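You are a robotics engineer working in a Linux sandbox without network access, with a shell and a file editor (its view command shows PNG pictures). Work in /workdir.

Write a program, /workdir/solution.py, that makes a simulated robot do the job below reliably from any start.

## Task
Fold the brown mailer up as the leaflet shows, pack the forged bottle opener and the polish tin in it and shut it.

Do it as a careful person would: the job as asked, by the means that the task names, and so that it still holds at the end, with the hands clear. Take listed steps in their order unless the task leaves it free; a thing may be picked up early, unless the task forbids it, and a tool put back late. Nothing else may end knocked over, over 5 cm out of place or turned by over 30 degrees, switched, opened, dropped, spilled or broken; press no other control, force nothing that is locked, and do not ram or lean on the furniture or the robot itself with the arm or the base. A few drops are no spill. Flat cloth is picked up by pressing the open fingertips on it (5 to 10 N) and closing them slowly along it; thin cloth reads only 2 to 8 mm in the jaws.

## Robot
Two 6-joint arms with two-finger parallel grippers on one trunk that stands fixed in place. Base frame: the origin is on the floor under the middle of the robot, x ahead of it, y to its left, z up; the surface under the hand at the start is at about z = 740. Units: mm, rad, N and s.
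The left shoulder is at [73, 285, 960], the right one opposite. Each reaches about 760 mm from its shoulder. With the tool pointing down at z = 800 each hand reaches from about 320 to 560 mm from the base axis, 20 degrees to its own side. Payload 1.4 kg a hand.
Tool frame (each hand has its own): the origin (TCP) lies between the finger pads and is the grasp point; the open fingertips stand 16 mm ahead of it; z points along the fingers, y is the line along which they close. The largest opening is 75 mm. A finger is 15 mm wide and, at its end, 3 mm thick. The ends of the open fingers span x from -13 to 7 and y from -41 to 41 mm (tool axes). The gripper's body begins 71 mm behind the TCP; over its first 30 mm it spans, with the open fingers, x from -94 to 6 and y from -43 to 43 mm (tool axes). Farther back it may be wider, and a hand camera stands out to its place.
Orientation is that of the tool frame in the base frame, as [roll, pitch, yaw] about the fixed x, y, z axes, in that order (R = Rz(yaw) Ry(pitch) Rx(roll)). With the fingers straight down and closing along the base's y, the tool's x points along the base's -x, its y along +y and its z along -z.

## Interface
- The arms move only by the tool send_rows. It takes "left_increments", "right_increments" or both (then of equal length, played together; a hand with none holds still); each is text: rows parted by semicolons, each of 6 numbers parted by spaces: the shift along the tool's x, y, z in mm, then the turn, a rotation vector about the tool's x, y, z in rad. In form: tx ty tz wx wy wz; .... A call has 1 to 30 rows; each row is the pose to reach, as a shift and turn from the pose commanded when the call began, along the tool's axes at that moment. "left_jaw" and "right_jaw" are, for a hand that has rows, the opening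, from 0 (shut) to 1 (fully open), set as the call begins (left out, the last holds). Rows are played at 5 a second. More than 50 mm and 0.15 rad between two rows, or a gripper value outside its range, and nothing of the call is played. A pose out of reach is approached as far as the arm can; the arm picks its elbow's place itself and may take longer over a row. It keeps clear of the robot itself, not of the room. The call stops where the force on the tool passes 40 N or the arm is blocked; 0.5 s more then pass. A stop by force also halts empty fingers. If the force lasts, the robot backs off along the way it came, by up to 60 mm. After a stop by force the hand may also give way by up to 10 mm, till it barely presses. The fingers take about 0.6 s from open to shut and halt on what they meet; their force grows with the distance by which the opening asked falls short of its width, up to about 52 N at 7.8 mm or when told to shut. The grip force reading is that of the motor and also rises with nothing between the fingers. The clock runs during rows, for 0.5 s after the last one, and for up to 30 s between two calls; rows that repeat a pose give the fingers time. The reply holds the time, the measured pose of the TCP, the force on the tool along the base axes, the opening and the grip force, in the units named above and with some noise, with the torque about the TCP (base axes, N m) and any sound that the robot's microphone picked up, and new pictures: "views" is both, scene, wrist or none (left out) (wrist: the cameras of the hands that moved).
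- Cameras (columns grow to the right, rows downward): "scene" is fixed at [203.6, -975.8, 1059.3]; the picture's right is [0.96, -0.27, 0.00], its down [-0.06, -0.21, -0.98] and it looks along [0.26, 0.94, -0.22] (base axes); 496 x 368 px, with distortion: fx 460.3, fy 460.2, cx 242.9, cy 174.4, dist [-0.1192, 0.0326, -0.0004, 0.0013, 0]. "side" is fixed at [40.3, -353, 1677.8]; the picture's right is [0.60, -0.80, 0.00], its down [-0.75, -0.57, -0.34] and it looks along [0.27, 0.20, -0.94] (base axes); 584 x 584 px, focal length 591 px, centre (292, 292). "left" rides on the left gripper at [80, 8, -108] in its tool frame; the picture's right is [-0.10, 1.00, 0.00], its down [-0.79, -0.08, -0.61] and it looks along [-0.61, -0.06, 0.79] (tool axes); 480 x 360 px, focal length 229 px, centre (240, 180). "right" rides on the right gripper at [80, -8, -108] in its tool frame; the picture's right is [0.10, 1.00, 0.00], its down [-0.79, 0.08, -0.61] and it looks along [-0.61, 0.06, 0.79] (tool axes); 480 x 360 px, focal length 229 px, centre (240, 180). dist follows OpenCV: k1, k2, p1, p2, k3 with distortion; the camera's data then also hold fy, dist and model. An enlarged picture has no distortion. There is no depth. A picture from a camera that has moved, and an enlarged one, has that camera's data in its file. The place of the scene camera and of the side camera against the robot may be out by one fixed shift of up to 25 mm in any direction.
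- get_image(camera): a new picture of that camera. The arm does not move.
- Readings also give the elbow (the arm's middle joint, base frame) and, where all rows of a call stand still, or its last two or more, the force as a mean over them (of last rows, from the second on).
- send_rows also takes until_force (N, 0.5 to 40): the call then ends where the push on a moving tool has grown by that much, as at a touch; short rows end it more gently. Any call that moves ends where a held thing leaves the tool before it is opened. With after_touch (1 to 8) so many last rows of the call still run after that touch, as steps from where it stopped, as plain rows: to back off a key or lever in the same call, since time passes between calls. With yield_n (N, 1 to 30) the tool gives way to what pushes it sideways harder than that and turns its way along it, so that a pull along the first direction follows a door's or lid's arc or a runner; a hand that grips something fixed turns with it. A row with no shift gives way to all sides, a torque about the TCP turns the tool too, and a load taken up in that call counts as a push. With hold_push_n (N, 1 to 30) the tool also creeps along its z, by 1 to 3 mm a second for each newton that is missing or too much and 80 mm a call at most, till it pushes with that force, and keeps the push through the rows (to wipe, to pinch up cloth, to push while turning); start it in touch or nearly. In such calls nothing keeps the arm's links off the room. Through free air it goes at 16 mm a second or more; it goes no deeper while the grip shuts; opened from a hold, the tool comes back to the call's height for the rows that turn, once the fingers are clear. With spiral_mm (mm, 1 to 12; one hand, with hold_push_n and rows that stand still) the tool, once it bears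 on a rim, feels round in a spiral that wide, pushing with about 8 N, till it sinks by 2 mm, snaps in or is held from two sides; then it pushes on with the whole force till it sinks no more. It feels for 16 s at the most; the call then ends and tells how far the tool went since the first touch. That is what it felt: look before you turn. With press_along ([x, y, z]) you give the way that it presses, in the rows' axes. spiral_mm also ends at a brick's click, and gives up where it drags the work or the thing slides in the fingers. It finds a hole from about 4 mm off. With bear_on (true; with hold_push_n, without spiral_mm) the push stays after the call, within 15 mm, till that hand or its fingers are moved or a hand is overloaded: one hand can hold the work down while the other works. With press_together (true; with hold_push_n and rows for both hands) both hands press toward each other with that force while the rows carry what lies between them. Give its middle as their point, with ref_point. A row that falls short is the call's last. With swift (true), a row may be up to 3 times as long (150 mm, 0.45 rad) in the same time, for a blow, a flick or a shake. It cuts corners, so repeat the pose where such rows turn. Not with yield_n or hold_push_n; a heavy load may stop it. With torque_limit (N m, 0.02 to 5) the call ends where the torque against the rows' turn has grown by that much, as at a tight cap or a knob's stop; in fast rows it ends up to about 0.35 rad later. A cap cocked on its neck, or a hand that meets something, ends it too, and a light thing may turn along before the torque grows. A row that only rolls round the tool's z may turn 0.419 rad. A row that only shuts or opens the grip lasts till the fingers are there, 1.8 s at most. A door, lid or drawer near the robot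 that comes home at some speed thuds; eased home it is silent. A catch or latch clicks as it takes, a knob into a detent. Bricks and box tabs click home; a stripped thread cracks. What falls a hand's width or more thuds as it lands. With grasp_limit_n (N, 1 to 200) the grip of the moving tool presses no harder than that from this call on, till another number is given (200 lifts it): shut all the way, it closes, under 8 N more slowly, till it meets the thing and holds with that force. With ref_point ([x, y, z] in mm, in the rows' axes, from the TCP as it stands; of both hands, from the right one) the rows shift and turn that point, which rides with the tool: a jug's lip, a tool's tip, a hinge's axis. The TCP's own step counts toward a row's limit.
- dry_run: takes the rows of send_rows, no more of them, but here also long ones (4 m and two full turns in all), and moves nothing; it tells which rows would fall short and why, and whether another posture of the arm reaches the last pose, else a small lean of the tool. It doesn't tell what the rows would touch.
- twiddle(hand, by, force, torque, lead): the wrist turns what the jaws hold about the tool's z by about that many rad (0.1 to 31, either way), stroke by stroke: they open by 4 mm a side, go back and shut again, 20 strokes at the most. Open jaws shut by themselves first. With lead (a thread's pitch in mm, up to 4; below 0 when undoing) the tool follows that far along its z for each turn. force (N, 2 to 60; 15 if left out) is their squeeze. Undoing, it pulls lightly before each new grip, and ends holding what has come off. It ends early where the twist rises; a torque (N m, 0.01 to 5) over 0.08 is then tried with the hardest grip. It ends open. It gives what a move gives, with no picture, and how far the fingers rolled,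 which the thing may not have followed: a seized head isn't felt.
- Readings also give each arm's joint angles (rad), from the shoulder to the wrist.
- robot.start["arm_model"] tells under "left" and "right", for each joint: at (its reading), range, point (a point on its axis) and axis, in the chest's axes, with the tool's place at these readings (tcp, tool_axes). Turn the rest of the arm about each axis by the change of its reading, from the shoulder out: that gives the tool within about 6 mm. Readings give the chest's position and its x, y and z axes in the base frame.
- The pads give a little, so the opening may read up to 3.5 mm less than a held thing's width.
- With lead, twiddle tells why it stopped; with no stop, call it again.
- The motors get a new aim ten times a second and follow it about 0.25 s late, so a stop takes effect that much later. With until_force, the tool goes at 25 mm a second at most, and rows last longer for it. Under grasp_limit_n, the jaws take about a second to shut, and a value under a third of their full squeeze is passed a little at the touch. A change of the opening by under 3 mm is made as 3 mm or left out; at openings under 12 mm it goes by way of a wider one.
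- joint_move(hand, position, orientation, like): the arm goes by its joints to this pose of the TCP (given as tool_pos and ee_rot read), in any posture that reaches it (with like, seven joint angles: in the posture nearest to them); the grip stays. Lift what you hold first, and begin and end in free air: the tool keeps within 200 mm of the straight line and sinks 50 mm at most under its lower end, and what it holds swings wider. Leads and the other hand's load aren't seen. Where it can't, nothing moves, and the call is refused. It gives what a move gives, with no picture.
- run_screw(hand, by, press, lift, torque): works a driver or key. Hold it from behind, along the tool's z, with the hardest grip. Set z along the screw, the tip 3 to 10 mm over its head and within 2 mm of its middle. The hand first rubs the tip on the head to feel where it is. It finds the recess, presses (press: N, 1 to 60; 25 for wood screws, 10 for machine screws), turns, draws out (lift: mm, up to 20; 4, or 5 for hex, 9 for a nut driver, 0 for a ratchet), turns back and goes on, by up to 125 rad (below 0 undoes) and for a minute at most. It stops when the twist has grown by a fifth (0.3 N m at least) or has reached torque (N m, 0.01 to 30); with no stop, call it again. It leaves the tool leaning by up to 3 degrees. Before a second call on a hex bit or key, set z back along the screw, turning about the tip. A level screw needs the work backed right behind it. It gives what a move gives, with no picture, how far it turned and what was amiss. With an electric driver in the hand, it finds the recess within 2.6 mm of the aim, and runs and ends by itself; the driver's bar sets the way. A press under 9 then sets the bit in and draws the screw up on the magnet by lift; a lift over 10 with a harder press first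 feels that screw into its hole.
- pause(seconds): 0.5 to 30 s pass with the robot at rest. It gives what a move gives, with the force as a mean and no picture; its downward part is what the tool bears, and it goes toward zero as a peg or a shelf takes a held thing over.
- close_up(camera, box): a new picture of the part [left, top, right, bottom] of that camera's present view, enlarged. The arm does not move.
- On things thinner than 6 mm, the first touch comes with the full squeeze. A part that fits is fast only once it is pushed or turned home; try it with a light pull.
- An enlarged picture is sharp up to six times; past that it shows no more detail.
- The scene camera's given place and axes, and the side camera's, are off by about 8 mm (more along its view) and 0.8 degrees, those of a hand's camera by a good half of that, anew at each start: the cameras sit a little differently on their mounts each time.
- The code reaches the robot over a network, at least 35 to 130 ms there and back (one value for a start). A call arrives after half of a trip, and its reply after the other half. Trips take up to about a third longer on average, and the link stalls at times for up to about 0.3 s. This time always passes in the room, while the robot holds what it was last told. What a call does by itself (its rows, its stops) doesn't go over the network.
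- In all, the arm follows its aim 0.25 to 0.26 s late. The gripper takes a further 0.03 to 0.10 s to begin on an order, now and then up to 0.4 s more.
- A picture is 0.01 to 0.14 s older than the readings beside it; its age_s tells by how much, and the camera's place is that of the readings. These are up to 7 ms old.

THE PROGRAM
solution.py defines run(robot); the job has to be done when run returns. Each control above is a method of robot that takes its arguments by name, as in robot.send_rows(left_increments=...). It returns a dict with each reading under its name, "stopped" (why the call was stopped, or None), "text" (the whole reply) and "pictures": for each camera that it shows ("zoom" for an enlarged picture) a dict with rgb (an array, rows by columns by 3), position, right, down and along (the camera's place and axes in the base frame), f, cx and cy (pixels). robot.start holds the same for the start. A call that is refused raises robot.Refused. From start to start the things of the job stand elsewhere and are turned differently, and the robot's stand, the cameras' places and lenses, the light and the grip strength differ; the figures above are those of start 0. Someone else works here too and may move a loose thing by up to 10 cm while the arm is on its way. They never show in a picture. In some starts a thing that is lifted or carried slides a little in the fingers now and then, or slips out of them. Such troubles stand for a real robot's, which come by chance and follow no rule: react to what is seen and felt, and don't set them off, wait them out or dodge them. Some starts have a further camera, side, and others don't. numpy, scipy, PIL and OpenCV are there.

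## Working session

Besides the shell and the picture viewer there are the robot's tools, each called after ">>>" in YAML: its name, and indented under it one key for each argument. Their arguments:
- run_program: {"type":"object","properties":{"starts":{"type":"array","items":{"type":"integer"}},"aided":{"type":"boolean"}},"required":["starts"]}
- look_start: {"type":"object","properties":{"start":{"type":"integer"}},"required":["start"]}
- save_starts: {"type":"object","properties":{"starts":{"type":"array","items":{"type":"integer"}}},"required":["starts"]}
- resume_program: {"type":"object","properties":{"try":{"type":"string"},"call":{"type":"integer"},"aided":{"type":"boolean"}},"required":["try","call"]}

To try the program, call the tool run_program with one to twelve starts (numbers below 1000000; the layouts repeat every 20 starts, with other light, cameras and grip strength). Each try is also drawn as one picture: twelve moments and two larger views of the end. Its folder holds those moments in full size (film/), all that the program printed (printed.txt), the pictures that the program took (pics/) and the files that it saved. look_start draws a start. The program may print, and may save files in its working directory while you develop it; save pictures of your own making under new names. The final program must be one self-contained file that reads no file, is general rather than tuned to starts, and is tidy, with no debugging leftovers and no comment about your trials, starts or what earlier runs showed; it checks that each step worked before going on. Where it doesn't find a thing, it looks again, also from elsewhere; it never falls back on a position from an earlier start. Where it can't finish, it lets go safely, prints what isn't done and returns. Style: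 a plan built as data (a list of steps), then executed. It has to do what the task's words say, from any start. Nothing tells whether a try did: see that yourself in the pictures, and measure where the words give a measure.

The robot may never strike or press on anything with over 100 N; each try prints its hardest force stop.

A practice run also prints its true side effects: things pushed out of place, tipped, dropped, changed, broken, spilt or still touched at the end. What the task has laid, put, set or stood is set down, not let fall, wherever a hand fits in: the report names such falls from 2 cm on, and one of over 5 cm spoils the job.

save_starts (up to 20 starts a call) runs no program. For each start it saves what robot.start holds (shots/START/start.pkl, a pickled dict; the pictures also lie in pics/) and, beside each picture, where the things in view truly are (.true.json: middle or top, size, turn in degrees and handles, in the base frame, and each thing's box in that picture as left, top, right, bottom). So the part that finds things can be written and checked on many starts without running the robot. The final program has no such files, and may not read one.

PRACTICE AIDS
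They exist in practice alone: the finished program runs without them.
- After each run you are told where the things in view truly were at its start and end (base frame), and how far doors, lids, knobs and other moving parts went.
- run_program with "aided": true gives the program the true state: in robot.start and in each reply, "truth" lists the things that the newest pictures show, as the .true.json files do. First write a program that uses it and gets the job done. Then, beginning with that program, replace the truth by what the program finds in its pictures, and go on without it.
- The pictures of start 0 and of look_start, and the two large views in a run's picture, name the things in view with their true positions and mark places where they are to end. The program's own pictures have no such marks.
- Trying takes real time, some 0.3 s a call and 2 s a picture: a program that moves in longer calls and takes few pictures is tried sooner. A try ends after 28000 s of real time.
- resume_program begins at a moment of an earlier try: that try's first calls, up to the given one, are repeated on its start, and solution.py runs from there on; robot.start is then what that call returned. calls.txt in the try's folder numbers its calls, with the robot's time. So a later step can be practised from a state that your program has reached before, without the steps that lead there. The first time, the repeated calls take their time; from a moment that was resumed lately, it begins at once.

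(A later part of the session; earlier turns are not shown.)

```bash
cd /workdir && cat src/h_steps.py
```

```text
# ---------------------------------------------------------------- the steps

DRAG_SPOTS = [(u * s, v) for s in (-1, 1) for u, v in ((183, 0), (122, 0), (120, -78), (120, 78), (104, 175), (55, 240), (55, -80))]
EAR_HOLD = Hold(lean(30, -20, -30), 10, 25, 22)
MIDDLE = np.array([0, 70.0, 0])


def drag_pose(hand, box, spot, middle, height, push=NO_PUSH):
    """Shut fingers on a spot of the blank; their lean suits the arm when the blank lies at middle."""
    place = apply(middle, (*spot, 0))
    toward = np.degrees(np.arctan2(300 * SIDE[hand] - place[1], 60 - place[0]))
    tilt = np.interp(np.hypot(place[0] - 60, place[1] - 300 * SIDE[hand]), (380, 600), (0, 40))
    R = middle[:3, :3].T @ slant(tilt, toward, toward - 50 * SIDE[hand])
    return box @ tip(R, (*spot, CARD + height))[0], np.asarray(push, float)


def plan_stroke(job, path):
    """The two spots, far apart, by which the hands can drag the blank along this path."""
    middle, usable, frames = path[len(path) // 2], {}, panel_frames(job.angles)
    flat = [spot for spot in DRAG_SPOTS
            if any(inside(PANELS[name][3], *spot) and frames[name][2, 2] > cosd(12) for name in PANELS)]
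    for hand, arm in job.arms.items():
        def fits(spot):
            places = [apply(box, (*spot, 0)) for box in path]
            return all(p[0] > job.front + 15 and p[1] * SIDE[hand] > -60 for p in places) and all(
                arm.joints_for(drag_pose(hand, box, spot, middle, h)[0]) is not None
                for box in (path[0], middle, path[-1]) for h in (-20, 60))
        usable[hand] = [spot for spot in flat if fits(spot)]

    def apart(pair):
        return min((box[:2, :2] @ np.subtract(*pair))[1] for box in path)
    pair = max(((a, b) for a in usable['left'] for b in usable['right']), key=apart, default=None)
    return dict(zip(HANDS, pair)) if pair and apart(pair) > 150 else None


def way_home(job):
    """The shift of the blank's middle and the turn that bring the mailer to its working place."""
    start, end = (place_of(T @ shift(*MIDDLE)) for T in (job.box, job.home))
    return np.r_[end[:2] - start[:2], wrap(end[2] - start[2])]


def is_home(job):
    leeway = (9, 12, 3) if len(job.calibration.places) < 2 else (14, 30, 5) if job.home is not job.tray else (20, 30, 7)
    return np.all(np.abs(way_home(job)) < leeway)


def bring_home(job):
    if job.angles['front'] < 60:
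        return drag_blank(job)
    wall = min(job.angles['front'], 90)
    job.fly('left', backed(front_grip(wall), 60), 40)
    job.move('left', front_grip(wall), step=15)
    job.move('left', front_grip(wall), jaw=0, rest=6)
    job.check_pinch('left')
    job.slide('left', job.home, [front_grip(wall)] * 10, rest=2)
    job.move('left', front_grip(wall), jaw=30, rest=4)
    job.move('left', backed(front_grip(wall), 70), rest=0)


def drag_blank(job):
    """One stroke that brings the blank toward its working place."""
    start, way = place_of(job.box @ shift(*MIDDLE)), way_home(job)
    for most in (50, 30, 15):
        stroke = way * (1, 1, min(1, most / (abs(way[2]) + 1e-9)))
        n = int(max(np.linalg.norm(stroke[:2]) / 15, abs(stroke[2]) / 4)) + 2
        path = [on_table(*(start + stroke * s)) @ shift(*-MIDDLE) for s in np.linspace(0, 1, n + 1)]
        spots = plan_stroke(job, path)
        if spots:
            break
    else:
        raise Failed('the blank lies out of reach')
    middle, down = path[len(path) // 2], -6 * UP

    def goals(box, *heights, push=NO_PUSH):
        return {h: [drag_pose(h, box, spots[h], middle, height, push) for height in heights] for h in HANDS}

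    def sliding(hand, a, b):
        return drag_pose(hand, b, spots[hand], middle, 0,
                         down + 5.5 * unit(apply(b, (*spots[hand], 0)) - apply(a, (*spots[hand], 0))))

    for hand, (goal,) in goals(path[0], 60).items():
        job.rig.fly({hand: goal[0]}, {hand: 0}, rest=0)
    job.rig.move(goals(path[0], 8, 0), step=15, rest=0)
    job.rig.move(goals(path[0], 0, push=down), rest=2)
    job.rig.move({h: [sliding(h, a, b) for a, b in zip(path, path[1:])] for h in HANDS}, rest=2)
    job.rig.move(goals(path[-1], 0, push=down), rest=0)
    job.rig.move(goals(path[-1], 0, 10, 60), rest=0)
    job.box = path[-1]


def lift_side_flap(job, side):
    hold = Hold(lean(46, 20, -60), -130, 35, 22)
    job.press(side, hold)
    job.lift_edge(side, hold, (-SIDE_END, 10), (1, 0), 57, 13, lean(-9, 0, 270))
    job.stand_by(side, rest=0)
    job.unpress(side, hold)
    job.angles.update({side + ' rim': 10, side + ' inner': 12})


def crease_rim(job, side):
    """Takes the raised inner wall by its faces and bends it up while pulling, which creases the rim's hinge."""
    hold, v, width = Hold(lean(46, 20, -60), -130, 35, 22), 10, 38

    def under(u, w):
        return tip(lean(-45, 0, 270), (u, v, w), NO_PUSH, width, -np.sign(lean(-45, 0, 270)[0, 1]) * width / 2)

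    def grip(rim, inner, pull=0):
        along = outward(rim + inner)
        return at(pointing(-along, np.array([0, -1, 0])), side_flap(0, rim, inner, 30, v), pull * along)

    job.press(side, hold)
    job.fly(side, under(-225, 60), width)
    job.move(side, under(-222, 12), under(-217, 4.5), step=12, rest=2)
    job.move(side, under(-200, 4.5), grip(6, 39), step=5)
    job.move(side, grip(6, 39), jaw=0, rest=8, grasp_limit_n=25)
    job.note('pinched')
    job.check_pinch(side)
    job.move(side, grip(8, 39, 10), grip(28, 37, 10), grip(48, 37, 10), turn=4, rest=3)
    job.note('bent')
    job.move(side, grip(30, 26))
    job.move(side, grip(26, 22), jaw=25, rest=6, grasp_limit_n=200)
    job.move(side, backed(grip(26, 22), 45), moved(backed(grip(26, 22), 45), (0, 0, 40)), rest=0)
    job.stand_by(side, rest=0)
    job.unpress(side, hold)
    job.angles.update({side + ' rim': 20, side + ' inner': 22})
    job.done.add(side + ' rim')


def lift_back_ear(job, side):
    hold = EAR_HOLD
    job.press(side, hold)
    job.lift_edge(side, hold, (-147.3, 77), (1, 0), 52, 8, lean(-9, 0, 270))
    job.stand_by(side, rest=0)
    job.unpress(side, hold)
    job.angles[side + ' back ear'] = 22


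def crease_back_ear(job, side):
    """Pushes the raised ear far over, so that it springs back to about upright."""
    hold, now = EAR_HOLD, job.angles[side + ' back ear']

    def finger(deg, r=42, off=5, push=0):
        place = (-EAR_U, 80, CARD / 2) + r * outward(deg) + off * outward(deg - 90)
        return at(lean(-40, 0, 270), place, push * outward(deg + 90))

    start = tip(lean(-40, 0, 270), (-160, 80, 4.5)) if now < 40 else finger(now - 25)
    job.press(side, hold)
    job.fly(side, moved(start, (0, 0, 70)))
    job.move(side, start, step=15, rest=2)
    if now < 40:
        job.move(side, tip(lean(-40, 0, 270), (-143, 80, 4.5)), step=6, rest=0)
    job.move(side, *[finger(a, push=1.5) for a in np.arange(160, max(now, 30), -13)[::-1]], step=10, rest=2)
    job.note('over')
    job.rig.wait(8)
    job.move(side, *[finger(a, off=8) for a in (140, 120, 100, 80, 60)], moved(finger(60), (0, 0, 60)), rest=0)
    job.stand_by(side, rest=0)
    job.unpress(side, hold)
    job.angles[side + ' back ear'] = 92


def back_ear(deg, dv, push=NO_PUSH, ahead=0.0):
    """The pinch on the left back ear when the back wall stands at this angle."""
    return at(lean(0, dv, 270), (-EAR_U, FLOOR_V + ahead, CARD / 2) + rx(deg) @ (0, 22, 36), push)


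def raise_back(job):
    """Both hands take the back ears, stand the back wall up by them and draw the mailer to where there is room."""
    way = np.clip(job.tray[0, 3] - job.box[0, 3], 0, 130)
    first = next((dv for dv in (20, 15, 10, 5)
                  if all(job.reaches(h, moved(back_ear(0, dv), (0, 8, 8))) for h in HANDS)), 0)
    turned = first + 40
    job.fly_both(moved(back_ear(0, 0), (0, 0, 60)), 44)
    job.move_both(moved(back_ear(0, 0), (0, 0, 15)), back_ear(0, first), step=15, rest=2)
    job.move_both(back_ear(0, first), jaw=0, rest=6)
    job.check_pinch(*HANDS)
    job.move_both(*[back_ear(a, first - a, -3 * UP, way * (1 - cosd(a))) for a in range(0, turned + 1, 5)],
                  back_ear(turned, -40, (0, 2, -3), way), step=10, rest=2)
    job.box, job.home = job.box @ shift(y=way), job.tray
    job.move_both(back_ear(turned, -40, (0, -2, -8)), jaw=0, rest=4, grasp_limit_n=10)
    job.move_both(*[back_ear(a, -40, (0, -2, -8)) for a in range(turned + 5, 91, 5)], rest=2)
    job.move_both(back_ear(90, -40, (0, 0, -8)), jaw=0, rest=3, grasp_limit_n=200)
    job.note('90')
    job.rig.wait(10)
    job.move_both(*[back_ear(a, 50 - a, -3 * UP) for a in range(85, 44, -5)], back_ear(45, 5), rest=2)
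    job.note('45')
    job.move_both(back_ear(45, 5), jaw=40, rest=4)
    job.move_both(moved(back_ear(45, -5), (0, -15, 70)), rest=0)
    job.angles['back'] = 50


def take_back_ear(job, dv):
    """The right hand pinches its back ear. Gives the goals by which it turns the back wall from there."""
    now = job.angles['back']

    def turned(deg, push=NO_PUSH):
        return back_ear(deg, dv + now - deg, push)

    job.fly('right', moved(back_ear(now, -15), (0, -15, 70)), 44)
    job.move('right', turned(now), step=15, rest=1)
    job.move('right', turned(now), jaw=0, rest=6)
    job.check_pinch('right')
    return turned


def front_grip(wall, push=NO_PUSH, tipped=0.0, jaws=None):
    """The left hand's pinch on the front wall, when the floor is tipped about its back edge."""
    hinge = (-25, FLOOR_V, CARD / 2) + rx(-tipped) @ (0, -2 * FLOOR_V, 0)
    return at(rx(90 - (jaws or wall)) @ lean(-27, 0, 180), hinge + rx(-wall) @ (0, -30, 0), push)


def crease_front(job):
    """Tips the floor up to get at the front wall, takes that and turns it far over, so that it springs back upright."""
    now, back = job.angles['front'], job.angles['back']
    tipped, first, over = np.clip(40 - now, 0, 22), max(now, 50), 139 + 3 * job.attempt
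    if tipped:
        ear = take_back_ear(job, -24)
        job.move('right', ear(back - tipped, -3 * UP), step=10, turn=4, rest=2)
        job.note('tipped', pt=(0, -20, 20), size=300)
    start = front_grip(now + tipped, tipped=tipped, jaws=first)
    job.fly('left', moved(backed(start, 32), (0, 10, 35)), 54)
    job.move('left', backed(start, 32), start, step=15, rest=2)
    job.note('astride', pt=(0, -20, 20), size=300)
    job.move('left', front_grip(first, tipped=tipped), jaw=0, step=5, rest=6)
    job.note('pinched', pt=(0, -20, 20), size=300)
    if tipped:
        job.move('right', ear(back - tipped), jaw=40, rest=4)
        job.move('right', moved(back_ear(back - tipped, -12), (0, -12, 60)), rest=0)
        job.stand_by('right', rest=0)
    job.check_pinch('left')
    down, near = -5 * UP, on_table(315, 0, -90)
    job.move('left', front_grip(max(first, 70)), front_grip(max(first, 85), down), step=10, rest=0)
    job.slide('left', near, [front_grip(a, down) for a in np.linspace(max(first, 85), over, 12)], rest=2)
    job.note('over', pt=(0, -20, 20), size=300)
    job.rig.wait(20)
    job.slide('left', job.tray, [front_grip(a, 0.6 * down) for a in np.linspace(over, 88, 12)], rest=0)
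    job.move('left', front_grip(88))
    job.note('back', pt=(0, -20, 20), size=300)
    job.move('left', front_grip(88), jaw=30, rest=4)
    job.move('left', backed(front_grip(88), 70), rest=0)
    job.angles['front'] = 86


def crease_front_ear(job, side):
    """Takes the ear from above and turns it far in, so that it springs back to about square."""
    wall, now = job.angles['front'], job.angles[side + ' front ear']
    hold = Hold(lean(30, 0, -60), 125, 0, 15)

    def grip(deg, turn=None):
        ear = panel_frames({'front': min(wall, 92), 'left front ear': deg})['left front ear']
        return at(lean(0, 0, 360 - (deg if turn is None else turn)), apply(ear, (-EAR_U - 36, -FLOOR_V - 32, CARD / 2)))

    start = max(now, 25)
    job.press(side, hold)
    job.fly(side, moved(grip(now + 5, start), (0, 0, 60)), 44)
    job.move(side, grip(now + 5, start), step=15, rest=1)
    job.move(side, grip(start), jaw=0, rest=6, step=6, grasp_limit_n=15)
    job.note('pinched')
    job.check_pinch(side)
    job.move(side, *[grip(a) for a in np.linspace(start, 160, 20)], rest=2)
    job.note('over')
    job.rig.wait(8)
    job.move(side, *[grip(a) for a in np.linspace(160, 95, 10)])
    job.move(side, grip(95), jaw=25, rest=4, grasp_limit_n=200)
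    job.move(side, moved(grip(95), (0, 0, 70)), rest=0)
    job.stand_by(side, rest=0)
    job.unpress(side, hold)
    job.angles[side + ' front ear'] = 93


def roll(job, side):
    """Stands the outer wall up, rolls the inner wall over the ears and pinches it home."""
    v, bend = -6, job.angles[side + ' inner'] + 3

    def finger(place, du=0, width=0, push=(0, 0)):
        R = ry(du) @ lean(0, -27, 270)
        return at(R, (place[0], v, place[-1]), (push[0], 0, push[1]), np.sign(R[0, 1]) * width / 2)

    def flap(outer, rim, inner, r, off=3.5):
        return side_flap(outer, rim, inner, r, v, off)

    job.fly(side, finger((-225, 60), -45))
    job.move(side, finger((-212, 14), -45), step=15, rest=0)
    job.move(side, finger((-190, 11), -45), finger((-168, 10), -45), finger(flap(10, 36, bend, 10), -45, 0, (1, 2)),
             finger(flap(25, 36, bend, 10), -45, 0, (1, 2)), finger(flap(45, 35, bend, 10), -35, 0, (2, 1)),
             finger(flap(65, 35, bend, 10), -15, 0, (2, 0)), finger(flap(80, 35, bend, 12), 0, 0, (2, 0)), step=8)
    job.note('80')
    job.move(side, finger(flap(85, 38, bend, 15), 0, 40, (2, -1)), jaw=40, step=8, rest=2)
    job.move(side, finger(flap(89, 55, bend + 3, 18), 0, 40, (1, -2)), finger(flap(89, 75, bend + 5, 18), 0, 40, (1, -3)),
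             finger(flap(89, 90, bend + 5, 20), 0, 40, (1, -4)), step=6)
    job.note('over')
    for inner in (45, 65):
        place = flap(89, 90, inner, 30, 1.5)
        job.move(side, finger(place, 0, place[0] + 100, (3, -4)), jaw=place[0] + 100, step=6)
    job.note('65')
    clicks = job.rig.clicks
    job.move(side, finger((-92, 28), push=(1, 2)), jaw=0, rest=6)
    job.note('pinched')
    job.move(side, finger((-95, 26), push=(0, -6)), jaw=0, rest=6, grasp_limit_n=10)
    job.move(side, finger((-95, 18), push=(0, -10)), step=4, rest=3)
    job.note('down')
    job.move(side, finger((-95, 24)), jaw=30, rest=4, grasp_limit_n=200)
    job.move(side, backed(finger((-95, 24)), 60), rest=0)
    if job.rig.clicks > clicks:
        seat = Hold(lean(0, -27, 270), -92.5, 0, 20, WALL_H + CARD)
        job.move(side, seat.over(20), jaw=0, rest=2)
        job.move(side, seat.over(6), seat.over(0), seat.on(newtons=4), seat.on(), step=12, rest=2)
        job.note('seated')
        job.move(side, seat.on(newtons=3), seat.over(0), moved(seat.over(0), (-20, -30, 60)), rest=0)
        job.angles.update({'front': 90, 'back': 90, side + ' front ear': 90, side + ' back ear': 90,
                           side + ' outer': 90, side + ' rim': 82, side + ' inner': 98})
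        job.locked |= {'front', 'back', *(f'{side} {name}' for name in ('front ear', 'back ear', 'outer', 'rim', 'inner'))}
    job.stand_by(side, rest=0)


def roll_first_side(job):
    """The right hand holds the back wall upright by its ear while the left side is rolled."""
    ear, now = take_back_ear(job, 0), job.angles['back']
    job.move('right', *[ear(a, -(4 + (a - now) / 4) * UP) for a in np.linspace(now, 90, 9)], ear(90, -18 * UP), rest=2)
    job.angles['back'] = 90
    job.note('held')
    roll(job, 'left')
    job.move('right', ear(90))
    job.move('right', ear(90), jaw=30, rest=4)
    job.move('right', backed(ear(90), 25), moved(backed(ear(90), 25), (0, -10, 60)), rest=0)


def roll_second_side(job):
    hold = Hold(lean(12, -25, 270), 25, -10)
    job.press('right', hold)
    roll(job, 'right')
    job.unpress('right', hold)


# ---------------------------------------------------------------- the lid

def tuck_grip(lid, tuck, push=NO_PUSH, u=5):
    """The right hand's pinch on the tuck flap."""
    frame = panel_frames({'back': 90, 'lid': lid, 'tuck': tuck})['tuck']
    return at(rx(lid + tuck) @ lean(45, 0, 0), apply(frame, (u, TUCK_V + 14, CARD / 2)), push)


def crease_wing(job, side):
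    """The other hand holds the lid by its tuck flap; a finger pushes the wing far over."""
    lid = panel_frames({'back': 90})['lid']

    def finger(deg, off=5, push=0.0):
        place = (-WING_U, 182, CARD / 2) + 36 * outward(deg) + off * outward(deg - 90)
        R = lean(np.interp(deg, (60, 160), (-45, -40)), np.interp(deg, (0, 110), (0, -42)), 180)
        return at(R, apply(lid, place), push * lid[:3, :3] @ outward(deg + 90))

    def holder(against=NO_PUSH):
        return tuck_grip(0, 0, -8 * UP - against * (0, 0.7, 0))

    job.fly(side, backed(tuck_grip(job.angles['lid'], 0), 70), 44, OTHER[side])
    job.move(side, hold=[tuck_grip(job.angles['lid'], 0)], step=15)
    job.move(side, hold=[tuck_grip(0, 0)], jaw=0, rest=6)
    job.check_pinch(OTHER[side])
    job.fly(side, backed(finger(0, 18), 70))
    job.move(side, finger(0, 18), finger(0), hold=[holder()], step=15)
    job.note('ready', pt=(0, 50, 130), size=350)
    way = [finger(a, push=3) for a in np.linspace(0, 150, 15)]
    job.move(side, *way, hold=[holder(push) for _, push in way], step=12, turn=8, rest=2)
    job.note('over', pt=(0, 50, 130), size=350)
    job.rig.wait(8)
    job.move(side, *[finger(a, 8) for a in (130, 110, 90, 65)], backed(finger(65, 12), 60), hold=[holder()], rest=0)
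    job.stand_by(side, rest=0)
    job.angles[side + ' wing'] = 92
    last = tuck_grip(0, job.angles['tuck'])
    job.move(side, hold=[last], jaw=30, rest=4)
    job.move(side, hold=[backed(last, 80)], rest=0)


def lid_clasp(lid, tuck, push=NO_PUSH, width=None):
    """One fingertip on the tuck flap and the other on the lid, astride their fold. Gives the goal and the opening."""
    frames = panel_frames({'back': 90, 'lid': lid, 'tuck': tuck})
    on_tuck, on_lid = apply(frames['tuck'], (-8, TUCK_V + 30, 0)), apply(frames['lid'], (-8, TUCK_V - 25, 0))
    R = rx(max(0, tuck / 2 + lid - 95)) @ lean(-40, 0, 180)
    width = width or (on_lid - on_tuck) @ R[:, 1]
    return at(R, on_tuck - 5 * R[:, 2], push, -width / 2), width


def shut(job):
    """The right hand bends the tuck flap; the left takes it over, clasps the fold and brings the lid down."""
    lid, now = job.angles['lid'], job.angles['tuck']

    def pushed(lid, tuck, newtons):
        return lid_clasp(lid, tuck, newtons * rx(lid + 15) @ -UP, 44)[0]

    def on_lid(lid, newtons=0.0, height=0.0):
        frame = panel_frames({'back': 90, 'lid': lid})['lid']
        return tip(lean(38, 10, -60), apply(frame, (35, TUCK_V - 35, -height)), newtons * frame[:3, 2])

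    job.fly('left', backed(tuck_grip(lid, now, u=28), 70), 44, 'right')
    job.move('left', hold=[tuck_grip(lid, now, u=28)], step=15)
    job.move('left', hold=[tuck_grip(lid, now, u=28)], jaw=0, rest=6)
    job.check_pinch('right')
    job.move('left', hold=[tuck_grip(-a / 12, a, (0, 0, -5), 28) for a in np.linspace(now, 83, 12)], rest=2)
    job.note('90', pt=(0, 30, 130), size=300)
    job.fly('left', moved(pushed(-6, 84, 0), (-40, 0, 45)), 44)
    job.move('left', moved(pushed(-6, 84, 0), (0, 0, 8)), step=15)
    job.move('left', pushed(-6, 84, 0), pushed(-6, 88, 5), step=5, rest=2)
    job.note('landed', pt=(0, 30, 130), size=300)
    job.move('left', hold=[tuck_grip(-6, 82, u=28)], jaw=25, rest=4)
    job.move('left', hold=[backed(tuck_grip(-6, 82, u=28), 80)], rest=0)
    job.note('left', pt=(0, 30, 130), size=300)
    job.stand_by('right', rest=0)
    job.move('left', pushed(-3, 100, 5), pushed(0, 112, 5), step=5, rest=2)
    job.note('112', pt=(0, 30, 130), size=300)
    for lid, bent in ((0, 116), (30, 116), (55, 116), (66, 116), (74, 116)):
        goal, width = lid_clasp(lid, bent, rx(lid) @ (0, -min(2.5, lid / 8), -np.interp(lid, (0, 30), (4, 1.5))))
        job.move('left', goal, jaw=width, step=8, rest=2)
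        job.note('%d %d' % (lid, bent), pt=(0, 0, 90), size=300)
    job.fly('left', backed(on_lid(70, 0, 15), 60), hand='right')
    job.move('left', hold=[on_lid(70, 0, 15), on_lid(74), on_lid(78, 5)], step=8, rest=2)
    job.note('helped', pt=(0, 0, 90), size=300)
    job.move('left', goal[0:1] + (NO_PUSH,), jaw=width + 10, rest=3)
    job.note('opened', pt=(0, 0, 90), size=300)
    job.move('left', backed(goal, 70), step=10, rest=0)
    job.note('out', pt=(0, 0, 90), size=300)
    job.move('left', hold=[on_lid(90, 6), on_lid(90, 14)], step=6, rest=3)
    job.note('home', pt=(0, 0, 90), size=300)
    job.stand_by('left', rest=0)
    job.rig.wait(30)
    job.move('left', hold=[on_lid(90, 2), on_lid(90, 0, 60)], step=10)
    job.angles.update(lid=90, tuck=90)
```

```bash
cd /workdir && cat src/c_vision.py src/c_wtrack.py
```

```text
# ---------------------------------------------------------------- pictures

def camera_pose(picture):
    return pose(np.array([picture['right'], picture['down'], picture['along']]).T, picture['position'])


def sample(image, xy):
    """Image values at these pixels; NaN outside."""
    flat = xy.reshape(-1, xy.shape[-2], 2).astype(np.float32)
    values = cv2.remap(image, flat, None, cv2.INTER_LINEAR, borderMode=cv2.BORDER_CONSTANT, borderValue=np.nan)
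    return values.reshape(xy.shape[:-1])


class View:
    """A hand camera's picture, with the arm's joint angles when it was taken."""

    def __init__(self, arm, picture):
        self.hand, self.q = arm.hand, arm.q
        self.f, self.centre = picture['f'], np.array([picture['cx'], picture['cy']]) - 0.5
        rgb = cv2.GaussianBlur(picture['rgb'].astype(np.float32), (0, 0), 0.8)
        r, g, b = np.moveaxis(rgb, -1, 0)
        self.light = np.where(self.hand_mask(arm, r.shape), np.nan, r + g + b + 30).astype(np.float32)
        self.brown, self.green = (r - b) / self.light, (2 * g - r - b) / self.light
        self.red = (self.brown - np.nanpercentile(self.brown, 30)) * self.light

    def hand_mask(self, arm, shape):
        """The pixels that the gripper itself may cover."""
        mask, mount = np.zeros(shape, np.uint8), camera_mount(arm.hand) @ nudge(arm.errors[:6])
        for part in gripper_parts(arm.width)[:5]:
            hull = cv2.convexHull(self.project(mount, part)[0].round().astype(np.int32))
            cv2.fillConvexPoly(mask, hull, 1)
        return cv2.dilate(mask, disc(13 if arm.calibrated else 35)) > 0

    def project(self, camera, points):
        d = (points - camera[:3, 3]) @ camera[:3, :3]
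        return self.f * d[..., :2] / np.maximum(d[..., 2:], 1) + self.centre, d[..., 2]

    def flatten(self, image, camera, points):
        """What the picture shows at these points of the room."""
        xy, depth = self.project(camera, points)
        return np.where(depth > 20, sample(image, np.clip(xy, -9, 9999)), np.nan)


def camera_mount(hand):
    s = SIDE[hand]
    axes = np.array([[-0.0974 * s, 0.9952, 0], [-0.787, -0.077 * s, -0.6122], [-0.6093, -0.0596 * s, 0.7907]])
    return pose(Rotation.from_matrix(axes.T).as_matrix(), (80, 8 * s, -108))


def gripper_parts(width):
    """Corner points of the gripper's convex parts in the tool frame: fingers, body, motor, camera."""
    def slab(x0, x1, y0, y1, z):
        return [(x, y, z) for x in (x0, x1) for y in (y0, y1)]
    w = width / 2
    parts = []
    for s in (1, -1):
        tip, waist = slab(-7, 6.5, s * w, s * (w + 2.5), 16), slab(-28, 7, s * w, s * (w + 7.5), -7)
        parts += [tip + waist, waist + slab(-62, 7, s * w, s * (w + 27), -42) + slab(-75, 7, s * w, s * (w + 27), -62)]
    parts.append(slab(-94, 7, -46, 46, -58) + slab(-94, 7, -46, 46, -80))
    parts.append(slab(-92, -14, -31, 31, -80) + slab(-76, -14, -31, 31, -200))
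    parts.append(slab(70, 102, -22, 22, -100) + slab(70, 102, -22, 22, -134))
    return [np.array(part, float) for part in parts]


def table_grid(step, height=0.0):
    x, y = np.meshgrid(np.arange(60, 820, step), np.arange(-600, 600, step), indexing='ij')
    return np.stack([x, y, np.full(x.shape, TABLE_Z + height)], -1)


def disc(size):
    return cv2.getStructuringElement(cv2.MORPH_ELLIPSE, (size, size))


def table_tint(brown):
    """Brownness of the bare table and of the card, from values that hold both."""
    values = brown[np.isfinite(brown)]
    table = np.percentile(values, 25)
    card = values[values > table + 0.06]
    return table, np.median(card) if len(card) > 50 else table + 0.1


def search_blank(view, camera):
    """Rough place of the flat blank by its shape, and how well that fits."""
    step = 6
    grid = table_grid(step)
    brown = view.flatten(view.brown, camera, grid)
    if np.isfinite(brown).sum() < 1000:
        return None, 0.0
    table, card = table_tint(brown)
    vote = np.nan_to_num(np.clip((brown - (table + card) / 2) / (card - table) * 4, -1, 1)).astype(np.float32)
    vote = cv2.copyMakeBorder(vote, 50, 50, 50, 50, cv2.BORDER_CONSTANT, value=0)
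    x, y = np.meshgrid(*[np.arange(-50, 51) * step] * 2, indexing='ij')
    shape = on_blank(x, y).astype(np.float32)
    shape = 1.8 * shape - 0.8 * cv2.dilate(shape, disc(13))
    best = (0.0, None)
    for yaw in range(-180, 180, 4):
        turned = cv2.warpAffine(shape, cv2.getRotationMatrix2D((50, 50), yaw, 1), (101, 101))
        _, score, _, (col, row) = cv2.minMaxLoc(cv2.matchTemplate(vote, turned, cv2.TM_CCORR))
        if score > best[0]:
            best = (score, on_table(*grid[row, col, :2], yaw))
    return best[1], best[0] / np.abs(shape).sum()


def find_edges(view, camera, points, normals, reach):
    """For outline points of card against the table, the nearest such edge in the picture."""
    xy, depth = view.project(camera, points)
    along = view.project(camera, points + np.cross((0, 0, 1), normals))[0] - xy
    across = along[:, ::-1] * (1, -1) / (np.linalg.norm(along, axis=1)[:, None] + 1e-9)
    across *= np.sign(((view.project(camera, points + normals)[0] - xy) * across).sum(1))[:, None]
    offsets = np.arange(-reach - 3, reach + 3.01, 0.5)
    lines = np.clip(xy[:, None] + offsets[None, :, None] * across[:, None], -9, 9999)
    brown = sample(view.brown, lines)
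    drop = brown[:, :-6] - brown[:, 6:]
    seen = (depth > 30) & np.isfinite(drop[:, len(offsets) // 2 - 3])
    drop, offsets, rows = np.nan_to_num(drop), offsets[3:-3], np.arange(len(xy))
    k = (drop * (1 - 0.3 * np.abs(offsets) / reach)).argmax(1)
    found = seen & (drop[rows, k] > 0.035) & (k > 2) & (k < len(offsets) - 3)
    k = np.clip(k, 3, len(offsets) - 4)
    weights = np.stack([np.maximum(drop[rows, k + j] - 0.6 * drop[rows, k], 0) for j in range(-3, 4)], 1)
    offset = offsets[k] + weights @ (np.arange(-3, 4) * 0.5) / (weights.sum(1) + 1e-9)
    return seen, found, xy + offset[:, None] * across, across


def fit_camera(view, camera, reach):
    """Pose of the camera in the flat blank's frame and the root of its information, or None."""
    x = np.zeros(6)
    for span, scale in ((30, 8), (30, 6), (20, 4), (10, 2), (6, 1), (4, 0.5), (3, 0.5)):
        if span > reach:
            continue
        now = camera @ nudge(x)
        points = FLAT_POINTS.copy()
        points[:, 2] = np.where(((now[:3, 3] - points) * FLAT_NORMALS).sum(1) > 0, 0.8, CARD)
        seen, found, xy, across = find_edges(view, now, points, FLAT_NORMALS, span)
        if found.sum() < 40:
            return None
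        points, xy, across = points[found], xy[found], across[found]
        fit = least_squares(lambda x: np.r_[((view.project(camera @ nudge(x), points)[0] - xy) * across).sum(1),
                                            x * scale / 30], x, loss='cauchy', f_scale=scale, max_nfev=15)
        x = fit.x
    good = (np.abs(fit.fun[:-6]) < 0.8).sum()
    if good < max(50, 0.7 * seen.sum()):
        return None
    spread = np.linalg.inv(fit.jac.T @ fit.jac) + 0.3 ** 2 * np.eye(6)
    return camera @ nudge(x), np.linalg.cholesky(np.linalg.inv(spread)).T


def blobs(mask, unseen, grid):
    """Middle, bearing, length, width and area of each patch in the mask that is wholly in view."""
    count, labels = cv2.connectedComponents(cv2.morphologyEx(mask.astype(np.uint8), cv2.MORPH_CLOSE, disc(3)))
    cut = labels[cv2.dilate(unseen.astype(np.uint8), disc(3)) > 0]
    for k in np.setdiff1d(np.flatnonzero(np.bincount(labels.ravel(), minlength=count) > 150), np.r_[0, cut]):
        points = grid[labels == k][:, :2]
        mean = points.mean(0)
        axes = np.linalg.svd(points - mean, full_matrices=False)[2]
        low, high = np.percentile((points - mean) @ axes.T, (0.3, 99.7), axis=0)
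        yield mean + axes[0] * (low[0] + high[0]) / 2, np.degrees(np.arctan2(*axes[0, ::-1])), *(high - low), 4 * len(points)


def find_ware(name, view, camera):
    """Places where the view shows the green tin or the dark, long opener."""
    grid = table_grid(2, 11)
    light, brown, green = (view.flatten(image, camera, grid) for image in (view.light, view.brown, view.green))
    unseen = np.isnan(light) | (np.linalg.norm(grid[..., :2] - camera[:2, 3], axis=-1) > 2 * (camera[2, 3] - TABLE_Z))
    if unseen.all():
        return []
    brown, green = brown - np.percentile(brown[~unseen], 30), green - np.median(green[~unseen])
    if name == 'tin':
        found = [b for b in blobs(green > 0.09, unseen, grid) if 42 < b[2] < 90 and 38 < b[3] < 64 and b[4] > 1200]
    else:
        ground = cv2.morphologyEx(np.nan_to_num(light), cv2.MORPH_CLOSE, disc(31))
        dark = (light < 0.62 * ground) & (np.abs(brown) < 0.075) & (green < 0.06)
        found = [b for b in blobs(dark, unseen, grid) if 115 < b[2] < 170 and 22 < b[3] < 66 and 1700 < b[4] < 6500]
    return [on_table(*b[0], b[1]) for b in found]


# ---------------------------------------------------------------- following the mailer

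HINGES = list(PANELS)[1:]
MAP_U, MAP_V = np.meshgrid(np.arange(-215.0, 216), np.arange(-115.0, 271), indexing='ij')
PANEL_MAP = np.max([inside(panel[3], MAP_U, MAP_V) * (k + 1) for k, panel in enumerate(PANELS.values())], axis=0) - 1
EDGES = np.array([(k, *point, CARD / 2, *normal, 0) for k, panel in enumerate(PANELS.values())
                  for point, normal in zip(*edge_samples(panel[3], 6))])
EDGE_PANEL = EDGES[:, 0].astype(int)


def stacked_frames(angles):
    return np.array(list(panel_frames(angles).values()))


def carried(frames, points):
    return np.einsum('nij,nj->ni', frames[:, :3, :3], points) + frames[:, :3, 3]


def first_hit(frames, eye, points):
    """How far along the ray from the eye to each point the nearest card lies: 1 at the point, inf for none."""
    eyes = np.einsum('kji,kj->ki', frames[:, :3, :3], eye - frames[:, :3, 3])[:, None]
    rays = (points - eye) @ frames[:, :3, :3]
    t = (CARD / 2 - eyes[..., 2]) / (rays[..., 2] + 1e-9)
    u, v = (np.clip(eyes[..., i] + t * rays[..., i] - grid[0, 0] + 0.5, 0, grid.shape[i] - 1).astype(int)
            for i, grid in enumerate((MAP_U, MAP_V)))
    return np.where((PANEL_MAP[u, v] == np.arange(len(frames))[:, None]) & (t > 0), t, np.inf).min(0)


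class Contours:
    """The edges that a camera should see of the mailer: against the room (outer) or against other card."""

    def __init__(self, view, camera, frames):
        own, eye = frames[EDGE_PANEL], camera[:3, 3]
        points, normals, faces = carried(own, EDGES[:, 1:4]), np.einsum('nij,nj->ni', own[:, :3, :3], EDGES[:, 4:]), own[:, :3, 2]
        along, far = np.cross(faces, normals), np.linalg.norm(points - eye, axis=1)
        out = np.cross(along, points - eye)
        out *= (np.sign((out * normals).sum(1)) / (np.linalg.norm(out, axis=1) + 1e-9))[:, None]
        lift = CARD / 2 * np.sign((out * faces).sum(1))[:, None]
        edge = points + lift * faces
        probe = edge + out * (far / 110)[:, None]
        beyond = (first_hit(frames, eye, probe) - 1) * (np.abs(((probe - eye) * faces).sum(1)) + 1e-9)
        before = (first_hit(frames, eye, points - normals) - 1) * far
        xy, depth = view.project(camera, edge)
        across = view.project(camera, edge + along)[0] - xy
        length = np.linalg.norm(across, axis=1) + 1e-9
        across = across[:, ::-1] * (1, -1) / length[:, None]
        across *= np.sign(((view.project(camera, edge + out)[0] - xy) * across).sum(1))[:, None]
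        keep = (beyond > 7) & (before > -2) & (depth > 30) & np.isfinite(sample(view.brown, xy[None]))[0]
        self.view, self.panel, self.flat = view, EDGE_PANEL[keep], (EDGES[:, 1:4] + lift * UP)[keep]
        self.points, self.xy, self.across = edge[keep], xy[keep], across[keep]
        self.outer, self.weight = np.isinf(beyond[keep]), np.minimum(1.5 * length[keep], 1)

    def contrast(self, offsets):
        """How much each edge shows, 1 being plainly, when it is shifted outward by these numbers of pixels."""
        if not len(self.xy):
            return np.zeros((0, len(offsets)))

        def sides(image, apart):
            return (sample(image, self.xy[:, None] + (offsets + s)[None, :, None] * self.across[:, None]) for s in (-apart, apart))

        (red_in, red_out), (light_in, light_out) = sides(self.view.red, 1.25), sides(self.view.light, 1.25)
        level = np.nan_to_num(light_in + light_out, nan=400).mean(1, keepdims=True) / 2
        change = np.hypot((red_in - red_out) / 0.06, (light_in - light_out) / 0.18) / level
        browner = np.subtract(*sides(self.view.brown, 3)) / 0.05
        return np.nan_to_num(change * np.where(self.outer[:, None], np.clip(browner, -0.3, 1), 1))

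    def score(self):
        return self.weight @ (np.clip(self.contrast(np.array([-1.0, 0, 1])).max(1), -0.5, 1) - 0.5)

    def match(self, reach):
        """For each edge, how far out it shows best, and whether it shows at all."""
        offsets = np.arange(-reach - 1.5, reach + 1.51, 0.5)
        contrast = self.contrast(offsets)
        best = 3 + (np.minimum(contrast, 1 + 0.2 * contrast) * (1 - 0.3 * np.abs(offsets) / reach))[:, 3:-3].argmax(1)
        near = np.take_along_axis(contrast, best[:, None] + np.arange(-3, 4), 1)
        weights = np.maximum(near - 0.6 * near[:, 3:4], 0)
        found = (near[:, 3] > 0.55) & (near[:, 3] >= near[:, ::6].max(1))
        return offsets[best] + weights @ np.arange(-1.5, 1.6, 0.5) / (weights.sum(1) + 1e-9), found


class Sighting:
    """The mailer's place and fold angles, fitted to some views from a first guess."""

    def __init__(self, views, cameras, box, angles, locked):
        self.views, self.cameras, self.box, self.angles, self.locked = views, cameras, box, dict(angles), locked
        self.expected = dict(angles)
        self.share, self.shown = 0.0, {}

    def contours(self, angles=None):
        frames = stacked_frames(angles or self.angles)
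        return [Contours(view, inv(self.box) @ camera, frames) for view, camera in zip(self.views, self.cameras)]

    def search_place(self, far, turn):
        """Tries places within that far and turn of the guess."""
        step = far / 12
        x, y = (a.ravel() for a in np.meshgrid(*[np.linspace(-far, far, 25)] * 2))
        shifts, yaws = np.c_[x, y, 0 * x][:, None], np.linspace(-turn, turn, 13)
        scores = np.zeros((len(yaws), len(x))) - 0.01 * np.hypot(x, y) - 0.03 * np.abs(yaws)[:, None]
        for c, camera in zip(self.contours(), self.cameras):
            points, across = c.points[c.outer][::2], 0.5 * max(step, 4) * c.across[c.outer][::2]
            for i, yaw in enumerate(yaws if len(points) else ()):
                xy = np.clip(c.view.project(inv(self.box) @ camera, points @ rz(yaw).T + shifts)[0], -99, 9999)
                drop = np.nan_to_num(sample(c.view.brown, xy - across) - sample(c.view.brown, xy + across))
                scores[i] += np.clip(drop / 0.08, -1, 1).sum(1)
        i, k = np.unravel_index(scores.argmax(), scores.shape)
        self.box = self.box @ pose(rz(yaws[i]), shifts[k, 0])

    def search_hinge(self, name):
        def score(deg):
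            contours = self.contours({**self.angles, name: deg})
            return sum(c.score() for c in contours) - 0.03 * abs(deg - self.expected[name])
        most = 136 if name.endswith(('ear', 'wing', 'tuck')) else 101
        self.angles[name] = max([self.angles[name], *np.arange(-44.0 if 'front ear' in name else -4.0, most, 4)], key=score)

    def refine(self, loose=(), reaches=(5, 4, 3, 2, 2)):
        """Gauss-Newton steps on the place, the angles and small corrections of the cameras."""
        play = [0.01 if name in self.locked else 15 if name in loose else 2 for name in HINGES]
        spread = np.r_[50, 50, 50, play, [1.5, 1.5, 1.5, 1, 1, 1] * len(self.views)]
        n, x, cameras = 3 + len(HINGES), np.zeros(len(spread)), self.cameras
        box, first = self.box, np.array([self.angles[name] for name in HINGES])

        def state(x):
            return (box @ nudge([x[0], x[1], 0, 0, 0, x[2]]), dict(zip(HINGES, first + x[3:n])),
                    [camera @ nudge(y) for camera, y in zip(cameras, x[n:].reshape(-1, 6))])

        def shifts(x, contours):
            box, angles, cameras = state(x)
            frames = box @ stacked_frames(angles)
            return np.concatenate([((c.view.project(camera, carried(frames[c.panel], c.flat))[0] - c.xy) * c.across).sum(1)
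                                   for c, camera in zip(contours, cameras)])

        for reach in reaches:
            contours = self.contours()
            offset, found = (np.concatenate(a) for a in zip(*(c.match(reach) for c in contours)))
            outer, weight = (np.concatenate([getattr(c, key) for c in contours]) for key in ('outer', 'weight'))
            J = np.array([shifts(x + 0.1 * e, contours) / 0.1 for e in np.eye(len(x))]).T
            step = np.zeros(len(x))
            for _ in range(5):
                trust = found * weight * np.where(outer, 1, 0.5) / (1 + ((offset - J @ step) / (reach / 3)) ** 2)
                step = np.linalg.solve(J.T * trust @ J + np.diag(spread ** -2.0), J.T @ (trust * offset) - x / spread ** 2)
            x += step
            self.box, self.angles, self.cameras = state(x)
        self.cameras = cameras
        good, panel = found & (np.abs(offset - J @ step) < 1.2), np.concatenate([c.panel for c in contours])
        self.share = (weight * good)[outer].sum() / (weight[outer].sum() + 10)
        self.shown = {name: ((weight * good)[panel == k].sum(), weight[panel == k].sum()) for k, name in enumerate(PANELS)}

    def doubtful(self):
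        """The hinges whose panels should show in the views but do not."""
        return [name for name in HINGES if name not in self.locked and self.shown[name][0] < 0.5 * self.shown[name][1] - 2]

    def fit(self, loose, far):
        if far:
            self.search_place(120, 30)
        self.search_place(24, 9)
        loose = [name for name in loose if name not in self.locked]
        for _ in range(2):
            self.refine(loose, (6, 4, 3))
            loose += [name for name in self.doubtful() if name not in loose and self.share > 0.5]
            for name in sorted(loose, key=HINGES.index):
                self.search_hinge(name)
        self.refine(loose)
        return self
```

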